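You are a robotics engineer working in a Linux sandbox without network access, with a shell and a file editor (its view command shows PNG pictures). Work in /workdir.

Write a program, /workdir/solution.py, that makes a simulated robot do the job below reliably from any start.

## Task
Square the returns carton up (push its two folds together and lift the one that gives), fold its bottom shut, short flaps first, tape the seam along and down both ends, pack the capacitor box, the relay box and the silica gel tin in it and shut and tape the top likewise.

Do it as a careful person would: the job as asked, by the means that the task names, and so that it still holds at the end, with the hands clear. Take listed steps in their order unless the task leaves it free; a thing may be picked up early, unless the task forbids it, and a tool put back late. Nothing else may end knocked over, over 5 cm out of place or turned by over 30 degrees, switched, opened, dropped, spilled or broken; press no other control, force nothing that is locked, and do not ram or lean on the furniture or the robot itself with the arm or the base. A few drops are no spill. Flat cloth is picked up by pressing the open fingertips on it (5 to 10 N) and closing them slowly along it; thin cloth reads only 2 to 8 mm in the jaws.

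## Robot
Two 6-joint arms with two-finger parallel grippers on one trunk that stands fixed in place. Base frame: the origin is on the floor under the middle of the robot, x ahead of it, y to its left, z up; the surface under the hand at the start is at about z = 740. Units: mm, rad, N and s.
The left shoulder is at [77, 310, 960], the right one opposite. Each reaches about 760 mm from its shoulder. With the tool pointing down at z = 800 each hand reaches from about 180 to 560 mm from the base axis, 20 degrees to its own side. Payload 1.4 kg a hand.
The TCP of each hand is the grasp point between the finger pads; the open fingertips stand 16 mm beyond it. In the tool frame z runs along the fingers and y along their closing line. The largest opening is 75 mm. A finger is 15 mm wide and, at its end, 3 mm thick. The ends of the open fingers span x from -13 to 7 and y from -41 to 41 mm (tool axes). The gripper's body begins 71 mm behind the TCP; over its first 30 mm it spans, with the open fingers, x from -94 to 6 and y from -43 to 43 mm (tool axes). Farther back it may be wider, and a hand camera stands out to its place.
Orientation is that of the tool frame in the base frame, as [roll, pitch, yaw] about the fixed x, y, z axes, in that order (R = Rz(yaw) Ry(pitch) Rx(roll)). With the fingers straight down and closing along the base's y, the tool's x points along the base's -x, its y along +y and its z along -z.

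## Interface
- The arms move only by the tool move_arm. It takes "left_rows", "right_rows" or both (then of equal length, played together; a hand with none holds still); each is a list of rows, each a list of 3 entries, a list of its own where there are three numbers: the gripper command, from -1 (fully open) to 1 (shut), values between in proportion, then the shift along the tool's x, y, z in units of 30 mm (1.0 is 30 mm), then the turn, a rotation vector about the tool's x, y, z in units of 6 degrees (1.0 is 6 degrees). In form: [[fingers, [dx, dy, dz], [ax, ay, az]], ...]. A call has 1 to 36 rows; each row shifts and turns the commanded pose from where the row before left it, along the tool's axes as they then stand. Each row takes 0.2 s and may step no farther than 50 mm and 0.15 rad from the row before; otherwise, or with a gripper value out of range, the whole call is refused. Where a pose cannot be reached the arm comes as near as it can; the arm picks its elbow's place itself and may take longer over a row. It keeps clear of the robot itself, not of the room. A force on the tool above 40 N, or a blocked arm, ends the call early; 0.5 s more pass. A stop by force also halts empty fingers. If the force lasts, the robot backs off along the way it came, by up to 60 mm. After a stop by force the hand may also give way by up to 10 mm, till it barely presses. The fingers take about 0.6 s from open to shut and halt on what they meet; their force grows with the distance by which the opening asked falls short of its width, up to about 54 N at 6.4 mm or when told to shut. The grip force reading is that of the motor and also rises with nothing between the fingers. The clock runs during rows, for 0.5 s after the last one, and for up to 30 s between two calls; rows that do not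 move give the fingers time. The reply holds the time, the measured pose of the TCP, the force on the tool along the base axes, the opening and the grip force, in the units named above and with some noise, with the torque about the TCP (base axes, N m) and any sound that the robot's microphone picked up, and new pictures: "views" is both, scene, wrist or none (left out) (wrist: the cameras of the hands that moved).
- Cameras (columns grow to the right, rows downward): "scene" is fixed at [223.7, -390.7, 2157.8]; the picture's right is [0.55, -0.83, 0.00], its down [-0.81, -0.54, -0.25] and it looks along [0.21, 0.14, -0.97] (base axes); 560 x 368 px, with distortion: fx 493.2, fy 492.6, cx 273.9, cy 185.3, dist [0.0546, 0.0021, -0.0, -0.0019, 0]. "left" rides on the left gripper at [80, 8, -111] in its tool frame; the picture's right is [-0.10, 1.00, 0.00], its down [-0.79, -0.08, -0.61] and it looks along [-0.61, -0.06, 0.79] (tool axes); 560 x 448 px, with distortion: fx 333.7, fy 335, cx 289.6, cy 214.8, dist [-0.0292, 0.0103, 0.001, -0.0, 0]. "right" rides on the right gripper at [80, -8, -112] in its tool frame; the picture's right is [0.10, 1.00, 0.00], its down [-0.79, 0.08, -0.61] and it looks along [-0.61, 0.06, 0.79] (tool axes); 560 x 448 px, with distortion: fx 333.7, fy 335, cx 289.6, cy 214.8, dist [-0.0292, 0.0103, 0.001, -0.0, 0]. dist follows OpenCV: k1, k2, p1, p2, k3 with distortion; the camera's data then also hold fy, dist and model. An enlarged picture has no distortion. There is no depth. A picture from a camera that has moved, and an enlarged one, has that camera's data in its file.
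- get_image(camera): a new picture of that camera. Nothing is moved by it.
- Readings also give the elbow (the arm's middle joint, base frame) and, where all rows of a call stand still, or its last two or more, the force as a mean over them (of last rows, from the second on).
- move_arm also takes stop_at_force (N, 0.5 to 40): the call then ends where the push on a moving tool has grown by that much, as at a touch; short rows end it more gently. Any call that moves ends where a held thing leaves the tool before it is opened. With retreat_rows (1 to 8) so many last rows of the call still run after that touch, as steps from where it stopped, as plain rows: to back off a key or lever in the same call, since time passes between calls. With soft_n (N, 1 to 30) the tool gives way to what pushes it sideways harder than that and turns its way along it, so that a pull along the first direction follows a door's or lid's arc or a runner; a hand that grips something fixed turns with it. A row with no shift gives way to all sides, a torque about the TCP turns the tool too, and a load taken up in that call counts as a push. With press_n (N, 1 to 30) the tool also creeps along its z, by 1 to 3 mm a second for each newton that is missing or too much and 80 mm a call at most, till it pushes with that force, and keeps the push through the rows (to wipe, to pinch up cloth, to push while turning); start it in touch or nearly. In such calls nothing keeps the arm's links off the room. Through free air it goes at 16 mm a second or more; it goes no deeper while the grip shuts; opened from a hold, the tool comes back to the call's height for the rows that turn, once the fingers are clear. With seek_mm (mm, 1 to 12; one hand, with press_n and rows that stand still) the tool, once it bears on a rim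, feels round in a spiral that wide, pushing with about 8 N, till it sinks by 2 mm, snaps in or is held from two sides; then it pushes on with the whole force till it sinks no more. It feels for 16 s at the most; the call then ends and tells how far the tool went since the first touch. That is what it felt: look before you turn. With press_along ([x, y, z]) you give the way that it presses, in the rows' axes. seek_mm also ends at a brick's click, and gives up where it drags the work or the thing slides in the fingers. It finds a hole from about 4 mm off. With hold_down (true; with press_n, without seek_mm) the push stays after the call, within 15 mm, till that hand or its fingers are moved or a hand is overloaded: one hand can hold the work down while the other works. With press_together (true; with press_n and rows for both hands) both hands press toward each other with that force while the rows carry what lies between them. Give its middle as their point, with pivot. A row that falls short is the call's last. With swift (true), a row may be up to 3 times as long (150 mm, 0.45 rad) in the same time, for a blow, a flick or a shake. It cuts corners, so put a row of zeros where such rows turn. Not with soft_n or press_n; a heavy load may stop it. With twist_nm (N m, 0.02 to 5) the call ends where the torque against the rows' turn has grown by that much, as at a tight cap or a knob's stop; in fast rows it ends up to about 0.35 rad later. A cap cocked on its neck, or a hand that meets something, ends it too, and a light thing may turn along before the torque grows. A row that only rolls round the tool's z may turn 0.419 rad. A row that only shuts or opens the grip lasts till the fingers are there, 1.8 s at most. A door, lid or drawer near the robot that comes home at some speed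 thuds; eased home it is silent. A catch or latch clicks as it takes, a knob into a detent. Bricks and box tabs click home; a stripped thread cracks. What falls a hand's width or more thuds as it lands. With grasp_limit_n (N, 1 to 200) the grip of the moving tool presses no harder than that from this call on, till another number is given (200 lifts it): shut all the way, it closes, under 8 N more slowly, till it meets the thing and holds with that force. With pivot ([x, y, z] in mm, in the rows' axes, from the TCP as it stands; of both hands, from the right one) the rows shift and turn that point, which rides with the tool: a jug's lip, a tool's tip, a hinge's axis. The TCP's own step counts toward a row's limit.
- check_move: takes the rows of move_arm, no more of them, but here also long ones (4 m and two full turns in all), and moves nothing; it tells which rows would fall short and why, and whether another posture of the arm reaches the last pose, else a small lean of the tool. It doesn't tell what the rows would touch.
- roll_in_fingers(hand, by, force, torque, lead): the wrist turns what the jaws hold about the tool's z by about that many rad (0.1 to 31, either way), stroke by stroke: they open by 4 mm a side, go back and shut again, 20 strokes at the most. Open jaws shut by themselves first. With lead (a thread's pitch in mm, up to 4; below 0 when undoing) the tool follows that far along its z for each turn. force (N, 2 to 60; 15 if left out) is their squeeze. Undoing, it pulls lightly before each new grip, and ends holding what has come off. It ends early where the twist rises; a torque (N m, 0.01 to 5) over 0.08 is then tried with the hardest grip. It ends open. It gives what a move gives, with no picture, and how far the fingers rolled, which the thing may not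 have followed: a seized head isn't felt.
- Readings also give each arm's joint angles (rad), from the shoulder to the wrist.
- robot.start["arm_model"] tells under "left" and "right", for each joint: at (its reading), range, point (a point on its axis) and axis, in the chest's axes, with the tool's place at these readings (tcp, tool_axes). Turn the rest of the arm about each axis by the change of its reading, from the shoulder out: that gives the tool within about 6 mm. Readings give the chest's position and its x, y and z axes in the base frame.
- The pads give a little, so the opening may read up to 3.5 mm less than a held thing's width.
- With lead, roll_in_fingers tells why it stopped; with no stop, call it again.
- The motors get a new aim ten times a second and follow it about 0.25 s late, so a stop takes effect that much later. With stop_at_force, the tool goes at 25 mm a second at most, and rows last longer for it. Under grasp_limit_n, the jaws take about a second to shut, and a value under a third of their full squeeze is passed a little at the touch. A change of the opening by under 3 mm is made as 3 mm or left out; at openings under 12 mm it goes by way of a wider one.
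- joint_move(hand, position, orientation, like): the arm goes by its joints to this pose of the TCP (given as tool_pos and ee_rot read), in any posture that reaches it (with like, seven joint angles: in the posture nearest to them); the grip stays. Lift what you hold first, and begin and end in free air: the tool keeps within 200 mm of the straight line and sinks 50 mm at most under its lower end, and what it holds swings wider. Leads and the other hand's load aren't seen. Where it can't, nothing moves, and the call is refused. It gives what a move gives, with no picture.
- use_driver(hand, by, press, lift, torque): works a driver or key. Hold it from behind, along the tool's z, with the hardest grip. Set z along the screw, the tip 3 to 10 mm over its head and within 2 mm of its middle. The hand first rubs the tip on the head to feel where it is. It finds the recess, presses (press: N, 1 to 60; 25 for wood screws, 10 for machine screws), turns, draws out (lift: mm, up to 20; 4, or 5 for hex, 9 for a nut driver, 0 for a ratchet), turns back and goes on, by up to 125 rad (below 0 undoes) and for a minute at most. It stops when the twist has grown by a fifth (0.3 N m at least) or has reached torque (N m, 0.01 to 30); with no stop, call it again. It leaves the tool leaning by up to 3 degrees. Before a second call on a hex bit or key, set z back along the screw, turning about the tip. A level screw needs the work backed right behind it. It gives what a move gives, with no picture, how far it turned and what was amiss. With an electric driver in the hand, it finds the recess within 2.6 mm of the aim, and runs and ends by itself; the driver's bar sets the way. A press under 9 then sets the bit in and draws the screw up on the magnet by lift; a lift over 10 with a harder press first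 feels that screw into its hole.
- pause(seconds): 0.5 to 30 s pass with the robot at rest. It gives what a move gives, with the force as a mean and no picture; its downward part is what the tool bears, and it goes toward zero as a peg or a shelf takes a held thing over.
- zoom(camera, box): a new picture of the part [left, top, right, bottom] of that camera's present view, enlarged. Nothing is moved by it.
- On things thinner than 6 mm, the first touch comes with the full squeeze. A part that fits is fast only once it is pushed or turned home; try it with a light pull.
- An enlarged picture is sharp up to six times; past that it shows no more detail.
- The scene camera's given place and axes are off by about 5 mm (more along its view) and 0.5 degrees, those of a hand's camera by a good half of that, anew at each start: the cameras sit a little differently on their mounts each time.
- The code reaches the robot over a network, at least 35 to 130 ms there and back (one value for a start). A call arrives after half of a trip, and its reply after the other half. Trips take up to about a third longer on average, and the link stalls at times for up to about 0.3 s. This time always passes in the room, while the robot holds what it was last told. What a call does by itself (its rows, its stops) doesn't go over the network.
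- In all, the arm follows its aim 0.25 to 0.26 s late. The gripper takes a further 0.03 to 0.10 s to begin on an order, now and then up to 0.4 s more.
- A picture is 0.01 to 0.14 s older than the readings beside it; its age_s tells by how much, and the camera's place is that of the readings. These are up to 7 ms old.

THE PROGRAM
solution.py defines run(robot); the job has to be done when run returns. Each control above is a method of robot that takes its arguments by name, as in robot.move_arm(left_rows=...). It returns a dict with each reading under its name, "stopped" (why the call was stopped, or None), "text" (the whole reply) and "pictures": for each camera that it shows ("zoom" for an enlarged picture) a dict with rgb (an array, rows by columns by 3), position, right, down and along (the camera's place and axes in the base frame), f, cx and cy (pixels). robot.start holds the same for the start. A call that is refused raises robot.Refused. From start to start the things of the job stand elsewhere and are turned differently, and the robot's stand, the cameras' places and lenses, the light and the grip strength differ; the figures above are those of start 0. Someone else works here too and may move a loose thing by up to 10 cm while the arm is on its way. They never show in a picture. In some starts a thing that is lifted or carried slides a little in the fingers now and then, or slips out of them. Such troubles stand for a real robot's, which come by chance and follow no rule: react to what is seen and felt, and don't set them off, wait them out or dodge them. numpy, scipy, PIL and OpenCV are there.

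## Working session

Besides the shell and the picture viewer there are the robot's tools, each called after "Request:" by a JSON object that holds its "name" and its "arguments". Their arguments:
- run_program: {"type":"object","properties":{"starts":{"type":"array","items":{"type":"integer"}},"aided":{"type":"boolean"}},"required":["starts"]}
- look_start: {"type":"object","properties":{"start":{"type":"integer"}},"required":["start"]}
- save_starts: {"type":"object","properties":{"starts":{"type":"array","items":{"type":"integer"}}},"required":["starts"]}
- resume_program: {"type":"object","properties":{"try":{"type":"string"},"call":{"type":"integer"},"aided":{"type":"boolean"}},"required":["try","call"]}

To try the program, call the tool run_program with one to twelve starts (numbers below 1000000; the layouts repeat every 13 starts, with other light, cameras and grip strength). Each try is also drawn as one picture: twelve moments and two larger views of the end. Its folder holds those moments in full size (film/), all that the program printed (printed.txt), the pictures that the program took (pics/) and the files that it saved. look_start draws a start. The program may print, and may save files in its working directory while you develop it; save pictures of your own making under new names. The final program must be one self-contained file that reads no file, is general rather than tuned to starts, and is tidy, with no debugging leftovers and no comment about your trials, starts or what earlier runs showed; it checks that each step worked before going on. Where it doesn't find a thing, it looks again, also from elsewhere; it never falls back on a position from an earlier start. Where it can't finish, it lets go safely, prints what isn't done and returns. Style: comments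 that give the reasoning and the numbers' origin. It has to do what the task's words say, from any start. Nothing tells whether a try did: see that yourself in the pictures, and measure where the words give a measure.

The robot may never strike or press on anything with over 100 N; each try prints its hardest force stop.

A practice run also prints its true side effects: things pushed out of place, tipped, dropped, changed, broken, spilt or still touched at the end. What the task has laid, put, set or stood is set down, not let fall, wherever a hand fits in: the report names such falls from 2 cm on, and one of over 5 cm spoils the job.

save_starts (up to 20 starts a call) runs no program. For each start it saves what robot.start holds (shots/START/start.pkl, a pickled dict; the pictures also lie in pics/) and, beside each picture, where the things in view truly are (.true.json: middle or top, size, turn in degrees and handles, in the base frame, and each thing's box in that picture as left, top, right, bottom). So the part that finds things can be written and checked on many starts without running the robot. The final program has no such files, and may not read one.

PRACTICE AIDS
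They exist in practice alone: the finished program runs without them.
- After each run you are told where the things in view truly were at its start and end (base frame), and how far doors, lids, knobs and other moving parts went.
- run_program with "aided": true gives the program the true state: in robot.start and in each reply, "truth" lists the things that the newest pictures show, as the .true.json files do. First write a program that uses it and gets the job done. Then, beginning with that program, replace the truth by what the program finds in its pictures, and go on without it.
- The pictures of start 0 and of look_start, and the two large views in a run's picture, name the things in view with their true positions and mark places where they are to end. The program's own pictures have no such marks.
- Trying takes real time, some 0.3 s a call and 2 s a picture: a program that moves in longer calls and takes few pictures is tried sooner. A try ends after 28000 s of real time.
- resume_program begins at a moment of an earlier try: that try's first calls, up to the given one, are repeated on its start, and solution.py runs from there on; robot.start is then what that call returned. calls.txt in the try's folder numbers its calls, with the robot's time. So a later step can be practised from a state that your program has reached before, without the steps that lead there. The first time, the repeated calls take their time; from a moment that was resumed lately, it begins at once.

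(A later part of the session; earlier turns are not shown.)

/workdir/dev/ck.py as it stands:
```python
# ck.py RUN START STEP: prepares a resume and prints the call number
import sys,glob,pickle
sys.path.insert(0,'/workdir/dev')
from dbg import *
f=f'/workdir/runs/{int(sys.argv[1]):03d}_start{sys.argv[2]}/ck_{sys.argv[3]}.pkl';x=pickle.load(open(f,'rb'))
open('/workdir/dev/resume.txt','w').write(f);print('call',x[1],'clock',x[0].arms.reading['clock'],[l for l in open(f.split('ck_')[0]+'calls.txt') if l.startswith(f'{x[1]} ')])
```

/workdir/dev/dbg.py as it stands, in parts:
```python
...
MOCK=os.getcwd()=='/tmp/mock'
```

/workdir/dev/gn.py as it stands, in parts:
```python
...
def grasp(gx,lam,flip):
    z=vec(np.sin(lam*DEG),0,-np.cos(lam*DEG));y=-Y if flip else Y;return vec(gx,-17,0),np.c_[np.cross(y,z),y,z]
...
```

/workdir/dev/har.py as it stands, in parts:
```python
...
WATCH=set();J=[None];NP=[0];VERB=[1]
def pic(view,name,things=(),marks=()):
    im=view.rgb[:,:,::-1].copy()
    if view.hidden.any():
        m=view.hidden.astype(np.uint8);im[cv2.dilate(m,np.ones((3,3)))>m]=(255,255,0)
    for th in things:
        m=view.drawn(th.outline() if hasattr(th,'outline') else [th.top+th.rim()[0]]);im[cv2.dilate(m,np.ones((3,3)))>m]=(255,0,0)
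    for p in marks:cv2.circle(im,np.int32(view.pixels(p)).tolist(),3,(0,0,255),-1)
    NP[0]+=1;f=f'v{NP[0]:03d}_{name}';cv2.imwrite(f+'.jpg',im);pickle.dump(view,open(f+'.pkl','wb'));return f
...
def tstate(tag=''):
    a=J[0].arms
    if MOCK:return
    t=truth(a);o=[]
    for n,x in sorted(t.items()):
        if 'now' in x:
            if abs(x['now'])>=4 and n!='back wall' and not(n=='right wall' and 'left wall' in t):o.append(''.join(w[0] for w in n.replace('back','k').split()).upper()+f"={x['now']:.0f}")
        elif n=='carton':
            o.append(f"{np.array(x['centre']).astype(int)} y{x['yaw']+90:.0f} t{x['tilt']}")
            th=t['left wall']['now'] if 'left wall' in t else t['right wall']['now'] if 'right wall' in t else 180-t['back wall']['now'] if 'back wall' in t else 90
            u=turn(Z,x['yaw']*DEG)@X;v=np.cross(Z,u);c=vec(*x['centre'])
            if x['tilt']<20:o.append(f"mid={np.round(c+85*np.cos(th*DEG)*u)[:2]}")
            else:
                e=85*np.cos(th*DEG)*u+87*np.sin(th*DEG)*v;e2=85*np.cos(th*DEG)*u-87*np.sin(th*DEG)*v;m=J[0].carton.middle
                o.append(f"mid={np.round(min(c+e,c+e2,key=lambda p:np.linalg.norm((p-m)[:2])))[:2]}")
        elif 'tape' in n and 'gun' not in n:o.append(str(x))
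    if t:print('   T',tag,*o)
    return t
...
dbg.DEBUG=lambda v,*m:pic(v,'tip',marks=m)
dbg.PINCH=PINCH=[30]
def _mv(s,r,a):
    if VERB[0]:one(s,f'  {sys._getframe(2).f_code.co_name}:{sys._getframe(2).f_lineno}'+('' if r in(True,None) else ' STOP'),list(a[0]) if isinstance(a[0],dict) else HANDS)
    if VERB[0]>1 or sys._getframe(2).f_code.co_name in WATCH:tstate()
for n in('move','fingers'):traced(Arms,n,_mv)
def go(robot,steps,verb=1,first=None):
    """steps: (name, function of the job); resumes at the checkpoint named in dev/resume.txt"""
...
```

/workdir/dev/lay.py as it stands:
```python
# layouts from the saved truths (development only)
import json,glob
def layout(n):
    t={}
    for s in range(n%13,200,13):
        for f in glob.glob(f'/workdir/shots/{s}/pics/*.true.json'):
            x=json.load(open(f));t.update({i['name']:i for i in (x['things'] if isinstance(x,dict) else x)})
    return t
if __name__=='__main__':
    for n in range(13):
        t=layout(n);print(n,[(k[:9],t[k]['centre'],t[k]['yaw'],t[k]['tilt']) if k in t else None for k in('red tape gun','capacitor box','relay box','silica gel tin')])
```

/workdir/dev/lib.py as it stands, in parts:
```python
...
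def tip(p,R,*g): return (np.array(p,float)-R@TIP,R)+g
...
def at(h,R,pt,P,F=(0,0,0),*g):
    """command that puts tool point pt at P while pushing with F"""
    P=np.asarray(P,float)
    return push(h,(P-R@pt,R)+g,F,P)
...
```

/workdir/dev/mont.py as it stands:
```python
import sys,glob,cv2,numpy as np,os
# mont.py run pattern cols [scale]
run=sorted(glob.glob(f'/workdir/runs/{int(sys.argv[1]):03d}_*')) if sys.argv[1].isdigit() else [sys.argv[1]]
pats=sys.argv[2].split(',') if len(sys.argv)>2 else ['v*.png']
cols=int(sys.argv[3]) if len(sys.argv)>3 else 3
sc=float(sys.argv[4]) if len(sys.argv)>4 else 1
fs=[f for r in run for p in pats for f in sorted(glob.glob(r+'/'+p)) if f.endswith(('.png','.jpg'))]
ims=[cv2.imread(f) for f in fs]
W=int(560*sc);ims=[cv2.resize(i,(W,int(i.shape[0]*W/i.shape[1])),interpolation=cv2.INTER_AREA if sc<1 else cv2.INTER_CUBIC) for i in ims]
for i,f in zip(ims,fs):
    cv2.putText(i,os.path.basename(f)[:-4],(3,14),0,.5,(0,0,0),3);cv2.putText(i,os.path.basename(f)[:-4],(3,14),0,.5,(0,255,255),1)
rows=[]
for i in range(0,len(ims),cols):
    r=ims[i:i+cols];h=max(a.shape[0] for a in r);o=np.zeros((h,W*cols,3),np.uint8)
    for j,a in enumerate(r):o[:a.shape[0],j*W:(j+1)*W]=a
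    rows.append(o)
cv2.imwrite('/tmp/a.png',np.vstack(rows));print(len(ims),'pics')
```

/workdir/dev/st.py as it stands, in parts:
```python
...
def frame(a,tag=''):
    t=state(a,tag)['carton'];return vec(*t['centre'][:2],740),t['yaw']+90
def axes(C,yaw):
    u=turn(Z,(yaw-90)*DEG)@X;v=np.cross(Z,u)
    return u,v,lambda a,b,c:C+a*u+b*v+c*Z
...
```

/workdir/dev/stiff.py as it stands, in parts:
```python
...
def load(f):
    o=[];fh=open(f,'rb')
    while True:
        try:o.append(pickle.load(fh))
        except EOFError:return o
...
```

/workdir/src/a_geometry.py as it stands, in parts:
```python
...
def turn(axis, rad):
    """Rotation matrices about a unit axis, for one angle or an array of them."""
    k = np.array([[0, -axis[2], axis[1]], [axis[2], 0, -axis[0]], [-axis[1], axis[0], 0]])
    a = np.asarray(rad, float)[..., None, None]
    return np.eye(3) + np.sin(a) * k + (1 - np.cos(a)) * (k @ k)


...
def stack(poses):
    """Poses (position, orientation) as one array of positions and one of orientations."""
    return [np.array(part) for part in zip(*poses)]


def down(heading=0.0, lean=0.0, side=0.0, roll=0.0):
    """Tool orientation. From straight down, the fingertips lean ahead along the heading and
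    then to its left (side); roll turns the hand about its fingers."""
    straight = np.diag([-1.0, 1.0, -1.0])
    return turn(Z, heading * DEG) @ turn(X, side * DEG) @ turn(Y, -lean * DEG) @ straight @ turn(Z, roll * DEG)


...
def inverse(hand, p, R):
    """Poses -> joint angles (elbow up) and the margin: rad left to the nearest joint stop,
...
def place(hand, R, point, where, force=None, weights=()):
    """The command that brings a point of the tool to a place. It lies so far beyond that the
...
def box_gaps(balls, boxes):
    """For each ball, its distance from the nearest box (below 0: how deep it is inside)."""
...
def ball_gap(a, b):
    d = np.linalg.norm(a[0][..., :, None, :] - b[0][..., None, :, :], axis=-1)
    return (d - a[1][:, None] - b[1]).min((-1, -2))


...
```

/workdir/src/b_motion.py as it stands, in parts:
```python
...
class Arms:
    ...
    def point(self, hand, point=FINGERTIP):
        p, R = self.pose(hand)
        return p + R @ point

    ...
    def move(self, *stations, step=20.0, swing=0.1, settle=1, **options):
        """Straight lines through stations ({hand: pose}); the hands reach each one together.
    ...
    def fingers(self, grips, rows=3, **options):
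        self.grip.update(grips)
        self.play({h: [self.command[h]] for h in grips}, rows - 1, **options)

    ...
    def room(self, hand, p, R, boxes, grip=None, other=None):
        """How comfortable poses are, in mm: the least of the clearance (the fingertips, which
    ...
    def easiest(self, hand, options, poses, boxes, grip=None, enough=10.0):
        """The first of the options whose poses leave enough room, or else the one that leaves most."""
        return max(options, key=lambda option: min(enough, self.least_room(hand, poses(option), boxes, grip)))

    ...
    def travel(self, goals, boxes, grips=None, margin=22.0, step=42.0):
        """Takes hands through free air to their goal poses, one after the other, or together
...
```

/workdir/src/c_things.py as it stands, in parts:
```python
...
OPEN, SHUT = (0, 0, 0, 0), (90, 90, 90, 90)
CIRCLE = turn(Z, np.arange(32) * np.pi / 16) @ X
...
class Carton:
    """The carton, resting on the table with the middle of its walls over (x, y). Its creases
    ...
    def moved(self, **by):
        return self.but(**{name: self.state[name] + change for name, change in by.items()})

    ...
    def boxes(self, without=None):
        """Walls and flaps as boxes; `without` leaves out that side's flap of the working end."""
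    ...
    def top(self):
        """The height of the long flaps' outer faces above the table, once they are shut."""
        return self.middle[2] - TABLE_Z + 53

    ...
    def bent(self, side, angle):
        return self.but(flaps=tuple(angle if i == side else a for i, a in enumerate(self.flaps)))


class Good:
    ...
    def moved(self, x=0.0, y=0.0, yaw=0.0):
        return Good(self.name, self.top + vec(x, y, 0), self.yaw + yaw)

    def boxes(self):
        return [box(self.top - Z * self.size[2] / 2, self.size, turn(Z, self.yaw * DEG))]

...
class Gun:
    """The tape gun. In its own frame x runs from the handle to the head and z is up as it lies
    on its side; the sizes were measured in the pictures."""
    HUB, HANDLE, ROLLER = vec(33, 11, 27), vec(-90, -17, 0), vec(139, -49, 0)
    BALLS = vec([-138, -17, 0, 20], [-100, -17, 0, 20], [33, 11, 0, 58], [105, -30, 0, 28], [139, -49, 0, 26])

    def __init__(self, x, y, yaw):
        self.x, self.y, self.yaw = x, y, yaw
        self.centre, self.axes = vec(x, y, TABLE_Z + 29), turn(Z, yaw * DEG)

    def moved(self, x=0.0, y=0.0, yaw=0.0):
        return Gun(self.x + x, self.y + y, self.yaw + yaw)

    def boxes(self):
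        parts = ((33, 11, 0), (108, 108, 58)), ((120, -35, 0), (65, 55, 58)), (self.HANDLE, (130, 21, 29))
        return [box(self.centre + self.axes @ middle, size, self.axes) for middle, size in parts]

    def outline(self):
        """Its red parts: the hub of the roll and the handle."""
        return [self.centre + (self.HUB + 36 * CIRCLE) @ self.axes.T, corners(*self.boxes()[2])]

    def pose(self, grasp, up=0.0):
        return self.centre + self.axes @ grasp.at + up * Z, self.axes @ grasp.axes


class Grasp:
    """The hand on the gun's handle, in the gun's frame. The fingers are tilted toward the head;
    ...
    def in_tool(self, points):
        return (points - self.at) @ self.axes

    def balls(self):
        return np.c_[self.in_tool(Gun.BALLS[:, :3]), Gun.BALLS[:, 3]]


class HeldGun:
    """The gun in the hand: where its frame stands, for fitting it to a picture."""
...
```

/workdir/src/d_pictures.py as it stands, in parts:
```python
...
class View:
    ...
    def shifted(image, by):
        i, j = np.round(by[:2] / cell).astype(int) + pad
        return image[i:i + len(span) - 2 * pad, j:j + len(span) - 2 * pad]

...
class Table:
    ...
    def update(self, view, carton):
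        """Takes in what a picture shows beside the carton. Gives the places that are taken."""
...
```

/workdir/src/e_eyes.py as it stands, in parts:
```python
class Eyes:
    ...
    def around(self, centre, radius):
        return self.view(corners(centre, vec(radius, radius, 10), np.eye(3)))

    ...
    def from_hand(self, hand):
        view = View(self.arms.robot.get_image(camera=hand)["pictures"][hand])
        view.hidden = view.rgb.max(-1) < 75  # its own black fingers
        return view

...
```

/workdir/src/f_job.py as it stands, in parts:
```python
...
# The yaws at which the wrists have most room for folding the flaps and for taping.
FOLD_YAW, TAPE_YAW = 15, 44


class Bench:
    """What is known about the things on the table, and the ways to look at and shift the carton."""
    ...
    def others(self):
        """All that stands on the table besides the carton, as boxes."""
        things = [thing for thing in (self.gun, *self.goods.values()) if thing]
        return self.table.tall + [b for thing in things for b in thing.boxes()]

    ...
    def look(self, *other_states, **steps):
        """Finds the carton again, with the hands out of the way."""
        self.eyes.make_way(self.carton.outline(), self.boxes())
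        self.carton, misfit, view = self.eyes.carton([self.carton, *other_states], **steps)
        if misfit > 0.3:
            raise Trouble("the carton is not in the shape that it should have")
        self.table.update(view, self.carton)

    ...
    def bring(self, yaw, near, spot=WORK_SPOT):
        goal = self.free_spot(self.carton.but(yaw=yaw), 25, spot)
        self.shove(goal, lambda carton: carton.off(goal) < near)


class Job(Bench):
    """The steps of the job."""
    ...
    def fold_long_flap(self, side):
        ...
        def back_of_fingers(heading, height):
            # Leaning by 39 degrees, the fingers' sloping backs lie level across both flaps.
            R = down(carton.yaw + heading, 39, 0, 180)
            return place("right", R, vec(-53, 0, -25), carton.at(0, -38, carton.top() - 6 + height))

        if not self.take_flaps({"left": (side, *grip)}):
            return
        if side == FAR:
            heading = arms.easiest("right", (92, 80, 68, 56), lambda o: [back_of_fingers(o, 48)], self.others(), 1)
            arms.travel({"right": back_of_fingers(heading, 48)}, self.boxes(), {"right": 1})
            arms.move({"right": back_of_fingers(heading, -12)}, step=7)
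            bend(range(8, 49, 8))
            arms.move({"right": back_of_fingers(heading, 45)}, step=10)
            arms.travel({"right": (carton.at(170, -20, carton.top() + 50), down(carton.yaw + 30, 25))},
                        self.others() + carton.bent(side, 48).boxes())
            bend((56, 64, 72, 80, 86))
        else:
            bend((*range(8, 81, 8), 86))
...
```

```bash
cd /workdir; export OMP_NUM_THREADS=1 OPENBLAS_NUM_THREADS=1; cat > /tmp/fm.py <<'E'
import sys;sys.path.insert(0,'/workdir/dev')
from har import *
f=open('/workdir/runs/060_start6/log.pkl','rb')
job=pickle.load(open('/workdir/runs/060_start6/ck_flaps.pkl','rb'))[0];a=job.arms
try:
  while 1:
    c,g,r=pickle.load(f)
    if 349<r['clock']<356:
        a.reading=r;a.grip=g
        B={h:a.balls(h,inverse(h,*a.pose(h))[0]) for h in HANDS}
        C=Carton(446,-159,16).bent(FAR,30).bent(LEFT,100).bent(RIGHT,100)
        d=box_gaps(B['right'],C.boxes()[6:7]);print(r['clock'],np.round(np.array(r['right_joint angles'])/DEG),'gap',d.min(),d.argmin(),len(d),'arms',ball_gap(*B.values()))
        D=np.linalg.norm(B['left'][0][:,None]-B['right'][0],axis=-1)-B['left'][1][:,None]-B['right'][1];print(np.unravel_index(D.argmin(),D.shape))
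        print(np.round((B['right'][0][35:]-C.at(0,0,0))@C.frame).T)
except EOFError:pass
E
python3 /tmp/fm.py; ls runs/060_start6/film
```

```text
349.7 [ 8. 30.  0. 95. 64. 51. 76.] gap -4.9140481660117 47 48 arms 109.292624277736
(np.int64(10), np.int64(28))
[[ -47.   83.   84.   77.   71.   64.   57.   50.   45.   39.   34.   87.   91.]
 [ -52.  -33.  -28.  -74. -121. -168. -215. -261. -300. -339. -377.   -4.   23.]
 [ 332.  325.  361.  379.  397.  414.  432.  450.  381.  312.  243.  283.  279.]]
353.1 [ 8. 30.  0. 95. 64. 51. 74.] gap -5.0254424169213685 47 48 arms 69.4699755763472
(np.int64(19), np.int64(35))
[[ -46.   84.   85.   78.   71.   64.   57.   51.   45.   39.   34.   88.   92.]
 [ -57.  -33.  -28.  -74. -121. -168. -215. -261. -300. -339. -377.   -4.   22.]
 [ 332.  324.  361.  379.  396.  414.  432.  450.  381.  312.  243.  283.  279.]]
355.2 [ 8. 27.  0. 87. 75. 52. 76.] gap 35.59465463261456 22 48 arms 66.66288669912038
(np.int64(14), np.int64(1))
[[ -47.   84.   85.   78.   71.   63.   56.   49.   44.   39.   34.   88.   92.]
 [ -51.  -32.  -27.  -76. -125. -174. -224. -273. -308. -343. -378.   -3.   23.]
 [ 385.  379.  416.  424.  432.  440.  448.  456.  385.  314.  244.  337.  333.]]
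00_0s.png
01_21s.png
02_43s.png
03_60s.png
04_83s.png
05_134s.png
06_178s.png
07_235s.png
08_294s.png
09_363s.png
10_410s.png
11_451s.png
```

```bash
cd /workdir; python3 - <<'E'
s=open('src/f_job.py').read()
s=s.replace('''            heading = arms.easiest("right", (92, 80, 68, 56), lambda o: [back_of_fingers(o, 48)], self.others(), 1)
''','''            swept = [b for angle in (0, 16, 32, 48) for b in carton.bent(FAR, angle).boxes()[6:7]]
            heading = arms.easiest("right", range(92, 50, -6), lambda o: [back_of_fingers(o, up) for up in (48, -12)],
                                   self.others() + swept, 1, 15)
''')
s+='''
    # ------------------------------------------------------------------------- taping
    def take_gun(self, grasp):
        arms = self.arms
        arms.travel({"right": self.gun.pose(grasp, 70)}, self.boxes(), {"right": -0.6})
        SNAP(self, "right")
        arms.move({"right": self.gun.pose(grasp)}, step=15)
        arms.fingers({"right": 1}, 4, grasp_limit_n=200)
        arms.move({"right": self.gun.pose(grasp, 25)}, step=8)
        arms.load["right"] = grasp.balls()

    def put_gun(self, gun, grasp):
        arms = self.arms
        arms.move({"right": gun.pose(grasp, -6)}, step=5)
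        arms.fingers({"right": -0.6})
        arms.load["right"] = np.zeros((0, 4))
        arms.move({"right": gun.pose(grasp, 70)})
        self.gun = gun

    def turn_gun(self, gun):
        self.take_gun(CARRYING)
        now = self.gun
        self.arms.move(*[{"right": now.moved(t * (gun.x - now.x), t * (gun.y - now.y), t * (gun.yaw - now.yaw)).pose(CARRYING, 25)}
                         for t in np.linspace(0, 1, 6)], step=10)
        self.put_gun(gun, CARRYING)

    def tape(self):
        arms = self.arms
        self.bring(TAPE_YAW, 22, TAPE_SPOT)
        if self.gun.yaw < 40:
            self.turn_gun(self.gun.moved(yaw=55 - self.gun.yaw))
        carton = self.carton

        def astride(height, force=0.0):
            return tip("left", down(carton.yaw - 90, 46), carton.at(-95, 0, carton.top() + height), -force * Z)

        arms.travel({"left": astride(85)}, self.boxes(), {"left": -1})
        arms.move({"left": astride(45)}, {"left": astride(20, 6)}, {"left": astride(6, 16)}, step=6, settle=2)
        self.carton = carton.but(flaps=SHUT)
        self.take_gun(TAPING)
'''
s=s.replace('''FOLD_YAW, TAPE_YAW = 15, 44
''','''FOLD_YAW, TAPE_YAW = 15, 44
TAPE_SPOT = vec(455, -185, TABLE_Z)
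CARRYING, TAPING = Grasp(0, -1), Grasp(25, 1)
''')
open('src/f_job.py','w').write(s)
s=open('dev/har.py').read()
s=s.replace("dbg.PINCH=PINCH=[30]","""dbg.PINCH=PINCH=[30]
def SNAP(j,cam='scene',things=(),marks=(),r=260):
    if MOCK:return
    v=j.eyes.around(j.carton.at(0,0,180),r) if cam=='scene' else j.eyes.from_hand(cam)
    v.hidden[:]=False;print('   snap',pic(v,cam,things,marks));return v
dbg.SNAP=SNAP""")
s=s.replace("        elif 'tape' in n and 'gun' not in n:o.append(str(x))","""        elif 'tape' in n and 'gun' not in n:o.append(str(x))
        elif 'gun' in n and len(a.load['right']):o.append(f"gun{np.round((vec(*x['centre'])-J[0].carton.at(0,0,J[0].carton.top()))@J[0].carton.frame)} y{x['yaw']:.0f} t{x['tilt']}")""")
open('dev/har.py','w').write(s)
E
cat > solution.py <<'E'
import sys; sys.path.insert(0,'/workdir/dev')
from har import *
def rep(j): pass
def roll(self):
    arms,c=self.arms,self.carton
    rp=TAPING.in_tool(Gun.ROLLER);off=vec(0,0,0)
    W=[(TAPING.in_tool(vec(15,-8,0)),4),(vec(-44,0,-70),4)]
    def roller(u,h,psi,push=0,press=0):
        R=c.frame@turn(Y,-psi*DEG)@np.c_[-Z,X,-Y]@TAPING.axes
        return place('right',R,rp,c.at(*(vec(u,0,c.top()+h)+off)),-push*c.u-press*Z,W)
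    def loc():return (arms.point('right',rp)-c.at(0,0,c.top()))@c.frame
    def go(*st,snap=(),step=6):
        arms.move(*[{'right':roller(*s)} for s in st],step=step,settle=2)
        p,R=arms.pose('right');G=R@TAPING.axes.T;ctr=p-G@TAPING.at
        print('    ',st[-1],'roller',loc().round(),'gunctr',((ctr-c.at(0,0,c.top()))@c.frame).round());tstate()
        for s in snap:SNAP(self,s,[HeldGun(ctr,G)] if s=='scene' else [],[arms.point('right',rp)])
    arms.travel({'right':roller(150,45,8)},self.others()[:-3][:0]+self.table.tall+c.boxes())
    go((150,45,8));off+=vec(150,0,45)-loc();go((150,45,8),snap=('left','scene'))
    go((178,20,8),(178,-58,8));off+=vec(178,0,-58)-loc()
    go((140,-58,8),(134,-58,8,5),snap=('left',))
    go((134,-30,8,5));go((134,-5,8,4));go((130,8,8,2),(115,22,8),snap=('left',))
    go((112,12,8,0,7),snap=('left',))
    go((10,12,10,0,8),snap=('left','scene'))
    def far(h,f=0):return tip('left',down(c.yaw-120,35),c.at(-60,58,c.top()+h),-f*Z)
    arms.move({'left':arms.shifted('left',35*Z)},step=8);tstate();SNAP(self)
    arms.fingers({'left':1})
    arms.move({'left':far(45)},{'left':far(10,5)},{'left':far(0,13)},step=8,settle=2);tstate()
    go((-50,12,30,0,8),snap=('left',));go((-112,12,55,0,8),snap=('left','scene'))
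    go((-135,10,55,0,3),(-150,0,55),(-140,-14,55),(-134,-14,55,-5),snap=('left',))
    go((-134,-62,55,-5),snap=('scene',));go((-170,-55,50),(-225,-30,45),step=12)
    go((-225,60,45),step=15);arms.move({'left':far(60)},step=10)
    arms.travel({'right':self.gun.pose(TAPING,25)},self.table.tall+c.boxes());self.put_gun(self.gun,TAPING)
    self.look();SNAP(self)
    arms.travel({'left':tip('left',down(c.yaw-90,50),c.at(-240,0,c.top()+10))},self.boxes(),{'left':-1});SNAP(self,'left')
def run(robot):
    WATCH.update(['tape','put_gun'])
    go(robot,[('tape',Job.tape),('roll',roll),('flip',rep)])
E
export OMP_NUM_THREADS=1 OPENBLAS_NUM_THREADS=1; python3 dev/ck.py 60 6 tape; CK=/workdir/runs/060_start6/ck_tape.pkl W=21 python3 dev/mock.py 6;  cut -c1-120 /tmp/mock/out.txt | grep -a "shove \|look\|FAIL\|DONE\|grip"; grep -n "^12[5-7] " runs/060_start6/calls.txt; tail -2 runs/060_start6/calls.txt
```

```text
call 127 clock 436.3 ['127 450.6 s check_move\n']
WARN hits right -4 ball 38 row 12 of 16   after   take_gun:437 t=464
WARN hits right -35 ball 38 row 6 of 7   after   turn_gun:451 t=468
WARN hits right -35 ball 38 row 0 of 1   after   put_gun:442 t=470 
WARN reach left -0.02 [-41.4  53.7  28.1  68.3 -19.   29.5]   after   roll:26 t=525 | l 
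WARN arms -27   after   roll:27 t=530 | l 
WARN arms -28   after      (-50, 12, 30, 0
WARN reach left -0.04 [-41.4  59.2  13.8  77.1 -19.   29.5]   after      (-225, 60, 45) 
WARN hits right -4 ball 38 row 45 of 46   after   roll:31 t=555 | l 
WARN hits right -35 ball 38 row 6 of 7   after   roll:31 t=555 | l 
WARN hits right -35 ball 38 row 0 of 1   after   put_gun:442 t=568 
WARN reach left -0.03 [-38.4  52.6  22.2  75.8 -16.9  26.2]   after   put_gun:445 t=571 
mock end == flip call=179 t=576
  shove C(455,-185,y44,p90,s88) -> C(455,-185,y44,p90,s88) [(array([-124.,    0.,  151.]), array([ 0.8,  0. , -0.6])), (
  look t=457 C(455,-185,y44,p90,s88)
  look t=573 C(455,-185,y44,p90,s88)
DONE t=576
125:125 438.9 s get_image
126:126 447.7 s zoom
127:127 450.6 s check_move
127 450.6 s check_move
128 450.6 s check_move
```

```bash
cd /workdir; python3 - <<'E'
s=open('src/c_things.py').read()
s=s.replace("""    BALLS = vec([-138, -17, 0, 20], [-100, -17, 0, 20], [33, 11, 0, 58], [105, -30, 0, 28], [139, -49, 0, 26])
""","""    BALLS = vec([-138, -17, 0, 20], [-100, -17, 0, 20], [105, -30, 0, 28], [139, -49, 0, 26],
                *[[33 + 30 * x, 11 + 30 * y, 0, 29] for x, y, _ in CIRCLE[::4]])
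""")
open('src/c_things.py','w').write(s)
E
export OMP_NUM_THREADS=1 OPENBLAS_NUM_THREADS=1; cat > /tmp/fm.py <<'E'
import sys;sys.path.insert(0,'/workdir/dev')
from har import *
job=pickle.load(open('/workdir/runs/060_start6/ck_tape.pkl','rb'))[0];a=job.arms
ST=[(10,12,10,0,0),(-50,12,30,0,0),(-112,12,55,0,0),(-150,0,55),(-134,-14,55),(-134,-62,55),(-225,-30,45)]
def test(c,G,ST=ST):
    a.load['right']=G.balls();rp=G.in_tool(Gun.ROLLER)
    def roller(u,h,psi,push=0,press=0):
        R=c.frame@turn(Y,-psi*DEG)@np.c_[-Z,X,-Y]@G.axes
        return place('right',R,rp,c.at(u,0,c.top()+h),-push*c.u-press*Z)
    q,m=inverse('right',*stack(roller(*s) for s in ST));B=a.balls('right',q,.4);other=(B[0].reshape(-1,3),np.tile(B[1],len(ST)))
    m0=inverse('right',*stack(roller(*s) for s in[(178,-58,8),(134,-58,8,5),(112,25,8),(-134,-62,55,-5)]))[1]
    o=list(itertools.product((-30,-60,-90),(56,70),range(-210,-29,30),(20,35,50),(-30,0,30)))
    P=stack(tip('left',down(c.yaw+h,l,s),c.at(u,v,c.top())) for u,v,h,l,s in o)
    P2=stack(tip('left',down(c.yaw+h,l,s),c.at(u,v,c.top()+30)) for u,v,h,l,s in o)
    P3=stack(tip('left',down(c.yaw+h,l,s),c.at(u,v,c.top()),-13*Z) for u,v,h,l,s in o)
    r=np.min([a.room('left',*P,c.boxes(),1,other),a.room('left',*P2,[],1),100*inverse('left',*P3)[1]],0)
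    i=np.argsort(-r)[:2];return 'R%.0f'%(100*min(m.min(),m0.min())),[(o[k],int(r[k])) for k in i]
for fl in(OPEN,SHUT):
 for x,y,yaw in((455,-185,44),(430,-160,44),(440,-200,36),(440,-200,52),(440,-260,44)):
    print(fl[0],x,y,yaw,*test(Carton(x,y,yaw,flaps=SHUT,under=fl),Grasp(25,1)))
E
python3 /tmp/fm.py
```

```text
0 455 -185 44 R27 [((-90, 70, -90, 35, -30), 19), ((-90, 56, -90, 35, -30), 17)]
0 430 -160 44 R36 [((-90, 70, -150, 50, 0), 20), ((-90, 70, -90, 35, -30), 19)]
0 440 -200 36 R38 [((-90, 70, -90, 50, -30), 12), ((-90, 56, -90, 50, -30), 7)]
0 440 -200 52 R19 [((-90, 70, -150, 50, 0), 20), ((-90, 70, -90, 35, -30), 19)]
0 440 -260 44 R21 [((-90, 70, -90, 50, -30), 12), ((-60, 70, -90, 50, -30), 12)]
90 455 -185 44 R48 [((-90, 70, -150, 50, 0), 20), ((-60, 70, -90, 35, -30), 19)]
90 430 -160 44 R40 [((-90, 70, -150, 50, 0), 20), ((-60, 70, -150, 50, 0), 20)]
90 440 -200 36 R38 [((-90, 70, -90, 35, -30), 19), ((-90, 56, -90, 35, -30), 17)]
90 440 -200 52 R26 [((-60, 70, -150, 50, 0), 20), ((-90, 70, -150, 50, 0), 20)]
90 440 -260 44 R24 [((-90, 70, -90, 35, -30), 19), ((-90, 70, -120, 50, -30), 18)]
```

```bash
cd /workdir; python3 - <<'E'
s=open('solution.py').read()
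s=s.replace("down(c.yaw-120,35),c.at(-60,58,c.top()+h)","down(c.yaw-90,38,-30),c.at(-85,66,c.top()+h)").replace("self.others()[:-3][:0]+","")
open('solution.py','w').write(s)
E
export OMP_NUM_THREADS=1 OPENBLAS_NUM_THREADS=1; CK=/workdir/runs/060_start6/ck_tape.pkl W=21 python3 dev/mock.py 6
```

```text
WARN hits right -6 ball 40 row 6 of 7   after   turn_gun:451 t=468
WARN hits right -6 ball 40 row 0 of 1   after   put_gun:442 t=470 
WARN hits right -6 ball 40 row 6 of 7   after   roll:31 t=556 | l 
WARN hits right -6 ball 40 row 0 of 1   after   put_gun:442 t=565 
mock end == flip call=178 t=572
```

Request:
{"name": "resume_program", "arguments": {"try": "060_start6", "call": 127, "aided": true}}

```text
start 6: the program ran to its end; ended at 618 s after 99 calls; force stops 0; side effects: none; picture: runs/061_start6/film.png
truly, at the start (base frame, mm): returns carton middle [491.0, -7.0, 742.0], turned -85.0 degrees; capacitor box middle [599.0, 328.0, 769.0], turned -21.0 degrees; returns carton inside top [446.0, -11.0, 828.0], turned -85.0 degrees; relay box middle [494.0, 263.0, 766.0], turned -79.0 degrees; silica gel tin middle [611.0, 190.0, 769.0], turned -178.0 degrees; returns carton front bottom flap middle [397.0, -15.0, 742.0], turned to 0.0 degrees (shut 90.0, open 0.0); returns carton left bottom flap middle [398.0, 21.0, 749.0], turned to 0.0 degrees (shut 90.0, open 0.0); returns carton back bottom flap middle [412.0, -184.0, 752.0], turned to 0.0 degrees (shut 90.0, open 0.0); returns carton left wall middle [488.0, 28.0, 749.0], turned to 2.0 degrees (shut 90.0, open 0.0); returns carton back wall middle [505.0, -176.0, 752.0], turned to 178.0 degrees (shut 90.0, open 0.0); returns carton left top flap middle [578.0, 36.0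, 749.0], turned to 0.0 degrees (shut 90.0, open 0.0); returns carton front top flap middle [584.0, 1.0, 742.0], turned to 0.0 degrees (shut 90.0, open 0.0); returns board middle [492.0, 263.0, 744.0], turned -79.0 degrees; returns carton back top flap middle [599.0, -168.0, 752.0], turned to 0.0 degrees (shut 90.0, open 0.0)
truly, at the end (base frame, mm): returns carton middle [390.0, -245.0, 876.0], turned -40.0 degrees; capacitor box middle [599.0, 328.0, 769.0], turned -21.0 degrees; returns carton inside top [446.0, -179.0, 921.0], turned -40.0 degrees; relay box middle [494.0, 263.0, 766.0], turned -79.0 degrees; silica gel tin middle [611.0, 190.0, 769.0], turned -178.0 degrees; red tape gun middle [503.0, -463.0, 769.0], turned 57.0 degrees; returns carton left wall middle [355.0, -101.0, 876.0], turned to 88.7 degrees (shut 90.0, open 0.0); returns carton left bottom flap middle [387.0, -129.0, 923.0], turned to 90.0 degrees (shut 90.0, open 0.0); returns carton left top flap middle [355.0, -101.0, 787.0], turned to 0.0 degrees (shut 90.0, open 0.0); returns carton front bottom flap middle [418.0, -212.0, 927.0], turned to 90.3 degrees (shut 90.0, open 0.0); returns carton back bottom flap middle [477.0, -148.0, 927.0], turned to 90.3 degrees (shut 90.0, open 0.0); returns carton back wall middle [505.0, -115.0, 876.0], turned to 91.3 degrees (shut 90.0, open 0.0); returns carton front top flap middle [390.0, -244.0, 783.0], turned to 1.0 degrees (shut 90.0, open 0.0); returns carton right bottom flap middle [508.0, -230.0, 923.0], turned to 90.0 degrees (shut 90.0, open 0.0); returns carton back top flap middle [505.0, -115.0, 783.0], turned to 0.7 degrees (shut 90.0, open 0.0); returns board middle [492.0, 263.0, 744.0], turned -79.0 degrees
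truly, parts that move: returns carton front bottom flap turns from 90 (shut) to 0 (open) degrees: 0 at the start, -7.8 to 90.3 on the way, 90.3 at the end; returns carton left bottom flap turns from 90 (shut) to 0 (open) degrees: 0 at the start, 0 to 122.7 on the way, 90 at the end; returns carton back bottom flap turns from 90 (shut) to 0 (open) degrees: 0 at the start, -0.8 to 90.3 on the way, 90.3 at the end; returns carton left wall turns from 90 (shut) to 0 (open) degrees: 2 at the start, 2 to 124.1 on the way, 88.7 at the end; returns carton back wall turns from 90 (shut) to 0 (open) degrees: 178 at the start, 55.9 to 178 on the way, 91.3 at the end; returns carton left top flap turns from 90 (shut) to 0 (open) degrees: 0 at the start, 0 to 0 on the way, 0 at the end; returns carton front top flap turns from 90 (shut) to 0 (open) degrees: 0 at the start, 0 to 1.9 on the way, 1 at the end; returns carton back top flap turns from 90 (shut) to 0 (open) degrees: 0 at the start, -0.1 to 1.3 on the way, 0.7 at the end
```

```bash
cd /workdir; grep -av "fit v\|rim v" runs/061_start6/out.txt | sed 's/ KBF=9[01] / /; s/FBF=9[01] //; s/LBF=[89]. //; s/RBF=[89].//; s/ | l.*| r/ r/' | cut -c1-150 | head -120
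```

```text
resumed /workdir/runs/060_start6/ck_tape.pkl 450.6 436.3
== tape call=127 t=436
  shove C(455,-185,y44,p90,s88) -> C(455,-185,y44,p90,s88) [(array([-124.,    0.,  151.]), array([ 0.8,  0. , -0.6])), (array([124.,   0., 151.]), arr
  slide:137 t=462 r [ 511 -273  891] e=[  9 -17  -7] F=[ 3 -6 -1]
  slide:143 t=463 r [ 511 -273  891] e=[  9 -17  -7] F=[ 4 -6 -1]
  slide:143 t=464 r [ 522 -275  893] e=[ 11 -15  -5] F=[ 1 -4  0]
  slide:143 t=466 r [ 528 -275  892] e=[ 10 -13  -5] F=[ 7 -5  0]
  slide:143 t=467 r [ 535 -275  891] e=[ 10 -12  -5] F=[ 1 -3  0]
  slide:143 t=468 r [ 542 -274  891] e=[ 10 -10  -4] F=[ 0 -3 -2]
  slide:143 t=469 r [ 542 -274  891] e=[ 10 -10  -5] F=[ 0 -2  0]
  slide:150 t=470 r [ 542 -274  891] e=[ 10 -10  -4] F=[ 3 -4  0]
  slide:151 t=472 r [ 557 -294  890] e=[ 0 -1  0] F=[ 5 -1  0]
  look t=476 C(450,-183,y46,p90,s88)
   T  KBF=47 [ 385 -249  876] y46 t90 mid=[ 447. -188.] FBF=47 LW=89 
   snap v031_right
  take_gun:435 t=485 | r [ 442 -468  753] e=[-1  0  2] F=[-1  0  1] w=60.1
  take_gun:436 t=486 | r [ 441 -469  753] e=[-1 -2  2] F=[ 2 -1  2] w=21.8
  take_gun:437 t=488 | r [ 437 -468  771] e=[-5 -1 -5] F=[ 2 -1 -5] w=21.8
  turn_gun:451 t=492 | r [ 483 -526  774] e=[-1 -4 -2] F=[-2  1 -3] w=21.8
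WARN hits right -6 ball 40 row 6 of 7
  put_gun:442 t=494 | r [ 481 -526  753] e=[-2 -5  8] F=[-1  1 12] w=21.8
   T  KBF=47 [ 385 -249  876] y46 t90 mid=[ 447. -188.] FBF=47 LW=89 gun[ 231. -166. -158.] y55 t3 
WARN hits right -6 ball 40 row 0 of 1
  put_gun:443 t=496 | r [ 481 -526  748] e=[-2 -4  3] F=[-1 -1  5] w=59.7
   T  KBF=47 [ 385 -249  876] y46 t90 mid=[ 447. -188.] FBF=47 LW=89 gun[ 230. -164. -160.] y54 t0 
  put_gun:445 t=497 | r [ 483 -525  819] e=[-1 -4 -2] F=[ 0  0 -1] w=59.7
   T  KBF=47 [ 385 -249  876] y46 t90 mid=[ 447. -188.] FBF=47 LW=89 
  tape:466 t=507 | l [ 385 -124  935] e=[ 19 -23  28] F=[ 0  1 11]
   T  KBF=88 [ 386 -251  876] y47 t90 mid=[ 447. -189.] FBF=88 LW=89 
   snap v032_right
  take_gun:435 t=516 | r [ 484 -523  752] e=[ 0 -3  0] F=[0 0 0] w=59.7
  take_gun:436 t=518 | r [ 484 -523  752] e=[ 0 -2  1] F=[0 0 2] w=22.2
  take_gun:437 t=519 | r [ 480 -528  765] e=[ -4  -7 -11] F=[ 0  0 -4] w=21.8
== roll call=161 t=519
  go:13 t=527 | r [ 567 -276 1178] e=[ -8  -3 -11] F=[-2  1 -6] w=21.8
     (150, 45, 8) roller [143.  -2.  49.] gunctr [174.  -3. 193.]
   T  [ 386 -251  876] y47 t90 mid=[ 447. -189.] LW=89 gun[172.   2. 190.] y-39 t90 
  go:13 t=528 | r [ 573 -279 1174] e=[ -7  -3 -11] F=[-3  0 -6] w=21.8
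     (150, 45, 8) roller [150.   0.  45.] gunctr [180.  -1. 189.]
   T  [ 386 -251  876] y47 t90 mid=[ 447. -189.] LW=89 gun[178.   5. 185.] y-39 t90 
   snap v033_left
   snap v034_scene
  go:13 t=534 | r [ 595 -300 1069] e=[ -8  -4 -14] F=[ 3 -1 -3] w=21.8
     (178, -58, 8) roller [179.  -0. -60.] gunctr [210.  -1.  85.]
   T  [ 386 -251  876] y47 t90 mid=[ 447. -189.] LW=89 gun[207.   5.  81.] y-40 t90 
  go:13 t=537 | r [ 565 -264 1078] e=[ 12 -21  -3] F=[ 5 -3 -2] w=21.8
     (134, -58, 8, 5) roller [132.  11. -51.] gunctr [164.   6.  92.]
   T  [ 386 -244  880] y49 t90 mid=[ 445. -180.] LW=89 gun[166.   9.  89.] y-22 t92 
   snap v035_left
  go:13 t=540 | r [ 564 -263 1105] e=[ 11 -19  -4] F=[ 2 -2 -5] w=21.8
     (134, -30, 8, 5) roller [128.  11. -24.] gunctr [161.   6. 120.]
   T  [ 384 -242  882] y49 t90 mid=[ 443. -178.] LW=89 gun[163.   8. 117.] y-20 t92 
  go:13 t=542 | r [ 563 -264 1129] e=[  7 -16  -6] F=[ 2 -2 -6] w=21.8
     (134, -5, 8, 4) roller [128.   9.   0.] gunctr [161.   5. 143.]
   T  [ 384 -242  883] y49 t90 mid=[ 443. -178.] LW=89 gun[163.   7. 140.] y-20 t92 
  go:13 t=544 | r [ 549 -255 1151] e=[ -7  -3 -13] F=[ 0  0 -4] w=21.8
     (115, 22, 8) roller [116.   1.  22.] gunctr [146.   1. 166.]
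   T  [ 390 -247  876] y49 t90 mid=[ 449. -183.] LW=89 gun[145.   4. 162.] y-38 t90 
   snap v036_left
   | heard: rip
  go:13 t=546 | r [ 548 -255 1144] e=[-4 -1  4] F=[-1 -1  3] w=21.8
     (112, 12, 8, 0, 7) roller [116.   2.  15.] gunctr [145.  -0. 159.]
   T  [ 390 -247  876] y49 t90 mid=[ 449. -183.] LW=89 gun[144.   3. 158.] y-36 t91 
   snap v037_left
   | heard: rip, rip
  go:13 t=551 | r [ 477 -182 1147] e=[ 4 -4  9] F=[ 2 -1  4] w=21.8
     (10, 12, 10, 0, 8) roller [31.  7. 18.] gunctr [ 48.   3. 164.]
   T  [ 390 -247  876] y49 t90 mid=[ 449. -183.] LW=89 gun[ 50.   5. 160.] y-40 t90 
   snap v038_left
   snap v039_scene
  roll:25 t=553 | l [ 366 -102  939] e=[ 2 -2 -1] F=[ 1 -1  0]
   T  [ 390 -247  876] y49 t90 mid=[ 449. -183.] LW=89 gun[ 50.   5. 160.] y-40 t90 
   snap v040_scene
  roll:26 t=557 | l [ 366 -102  939] e=[ 1 -1 -1] F=[-1  0  1]
  roll:27 t=562 | l [438 -79 931] e=[  4 -19  27] F=[-2  3 15]
   T  [ 389 -248  876] y49 t90 mid=[ 448. -184.] LW=89 gun[ 48.   5. 160.] y-40 t90 
   | heard: rip, rip, rip
  go:13 t=568 | r [ 382  -91 1137] e=[ 4 -5 14] F=[1 0 4] w=21.8
     (-50, 12, 30, 0, 8) roller [-42.  11.  20.] gunctr [-69.   4. 165.]
   T  [ 389 -248  876] y49 t90 mid=[ 448. -184.] LW=89 gun[-64.   5. 159.] y-41 t91 
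   snap v041_left
   | heard: rip, rip, rip
  go:13 t=574 | r [ 282    0 1084] e=[  2 -12   9] F=[ 0 -1  3] w=21.8
     (-112, 12, 55, 0, 8) roller [-109.    1.   11.] gunctr [-191.   -2.  134.]
   T  [ 389 -248  876] y49 t90 mid=[ 448. -184.] LW=89 gun[-184.    4.  131.] y-43 t89 
   snap v042_left
   snap v043_scene
   | heard: rip
  go:13 t=578 | r [ 274   -1 1062] e=[-4  2 -6] F=[ 0  2 -4] w=21.8
     (-134, -14, 55, -5) roller [-96. -20.  12.] gunctr [-195.  -12.  121.]
   T  [ 389 -248  876] y49 t90 mid=[ 448. -184.] LW=89 gun[-192.   -3.  117.] y-46 t86 
   snap v044_left
   | heard: rip
  go:13 t=581 | r [ 278  -14 1031] e=[  0 -11  11] F=[0 1 5] w=21.8
     (-134, -62, 55, -5) roller [-69. -37.   7.] gunctr [-183.  -21.   99.]
   T  [ 389 -248  876] y49 t90 mid=[ 448. -184.] LW=89 gun[-178.  -12.   97.] y-49 t85 
   snap v045_scene
   | heard: rip
  go:13 t=584 | r [ 222   58 1065] e=[-5 -1 -6] F=[ 0 -1 -4] w=21.8
     (-225, -30, 45) roller [-215.    0.  -26.] gunctr [-279.   -2.  107.]
   T  [ 389 -248  876] y49 t90 mid=[ 448. -184.] LW=89 gun[-270.    4.  104.] y-43 t90 
   | heard: snap
  go:13 t=587 | r [ 221   59 1155] e=[-5  1 -6] F=[ 0 -1 -5] w=21.8
     (-225, 60, 45) roller [-217.    1.   63.] gunctr [-280.   -2.  196.]
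   T  [ 389 -248  876] y49 t90 mid=[ 448. -184.] LW=89 gun[-274.    5.  193.] y-43 t89 
  roll:31 t=590 | l [436 -77 988] e=[ 2 -1 -1] F=[-1  1 -1]
WARN hits right -6 ball 40 row 6 of 7
  put_gun:442 t=605 | r [ 487 -522  751] e=[ 2 -2  6] F=[-2  0  6] w=21.8
   T  [ 390 -245  876] y50 t90 mid=[ 447. -180.] LW=89 gun[ 234. -165. -159.] y56 t1 
WARN hits right -6 ball 40 row 0 of 1
  put_gun:443 t=607 | r [ 487 -523  753] e=[ 2 -3  8] F=[ 0 -1 -1] w=59.7
   T  [ 390 -245  876] y50 t90 mid=[ 447. -180.] LW=89 gun[ 232. -165. -160.] y57 t0 
  put_gun:445 t=609 | r [ 483 -520  820] e=[-2  0 -2] F=[ 1  0 -1] w=59.7
   T  [ 390 -245  876] y50 t90 mid=[ 447. -180.] LW=89 
  look t=612 C(451,-177,y49,p90,s88)
   T  [ 390 -245  876] y50 t90 mid=[ 447. -180.] LW=89 
   snap v047_scene
   snap v048_left
== flip call=225 t=617
DONE t=617
```

```bash
cd /workdir; python3 dev/mont.py 61 'v03[3-9]_*.jpg,v04[1-5]_*.jpg' 4 0.7
```

```text
12 pics
```

View /tmp/a.png

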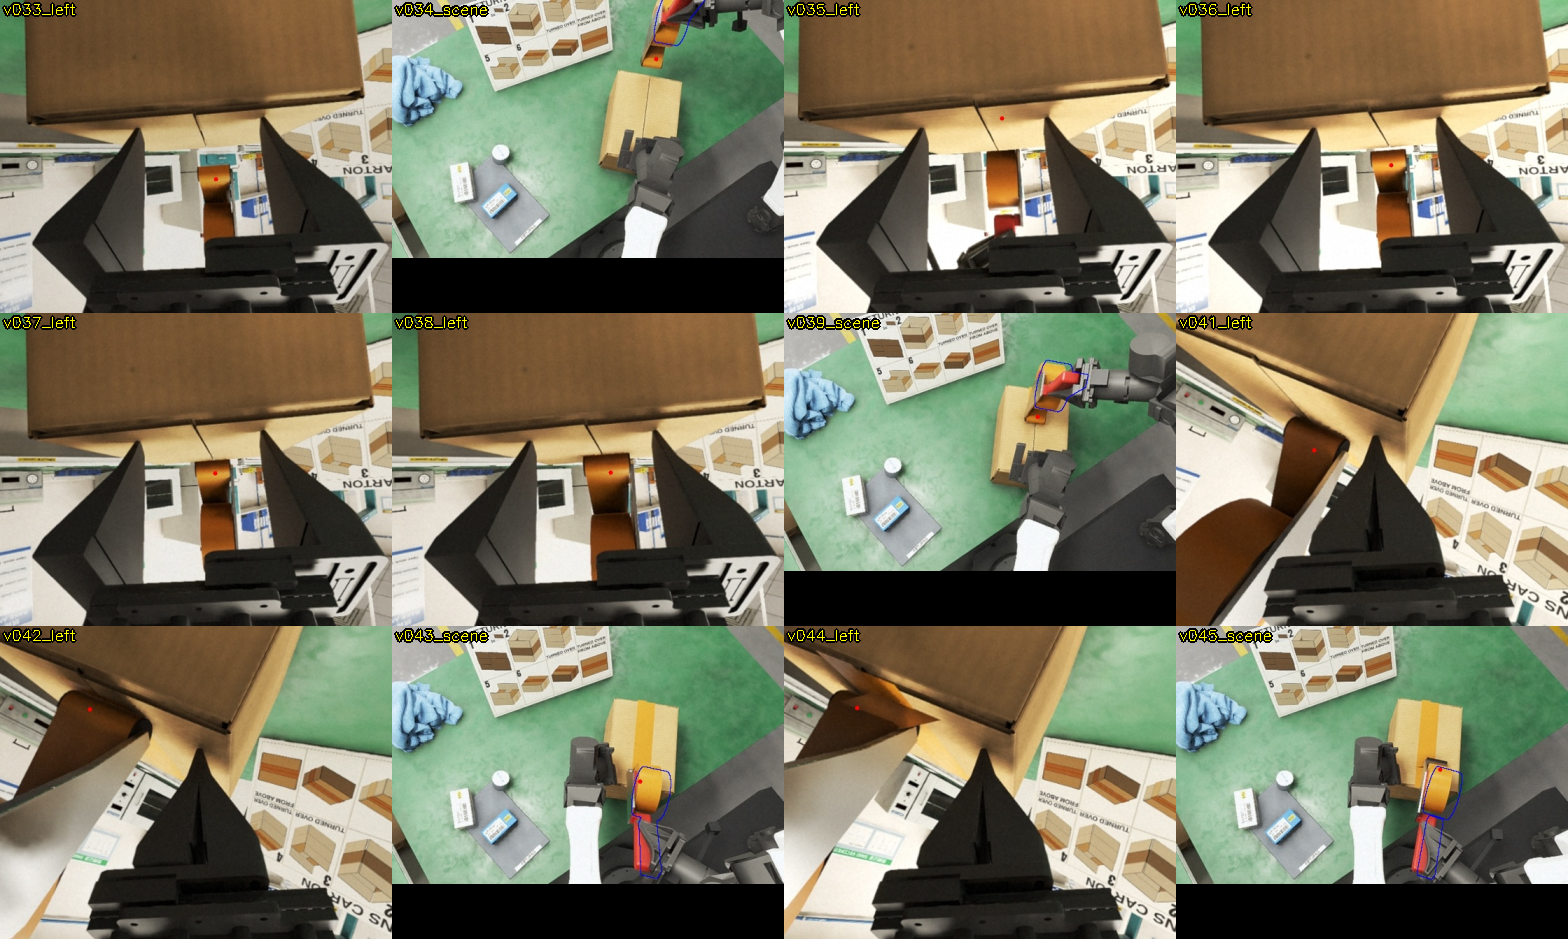

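```bash
cd /workdir; python3 dev/mont.py 61 'v03[12]_*.jpg,v04[78]_*.jpg' 2 1.2
```

```text
4 pics
```

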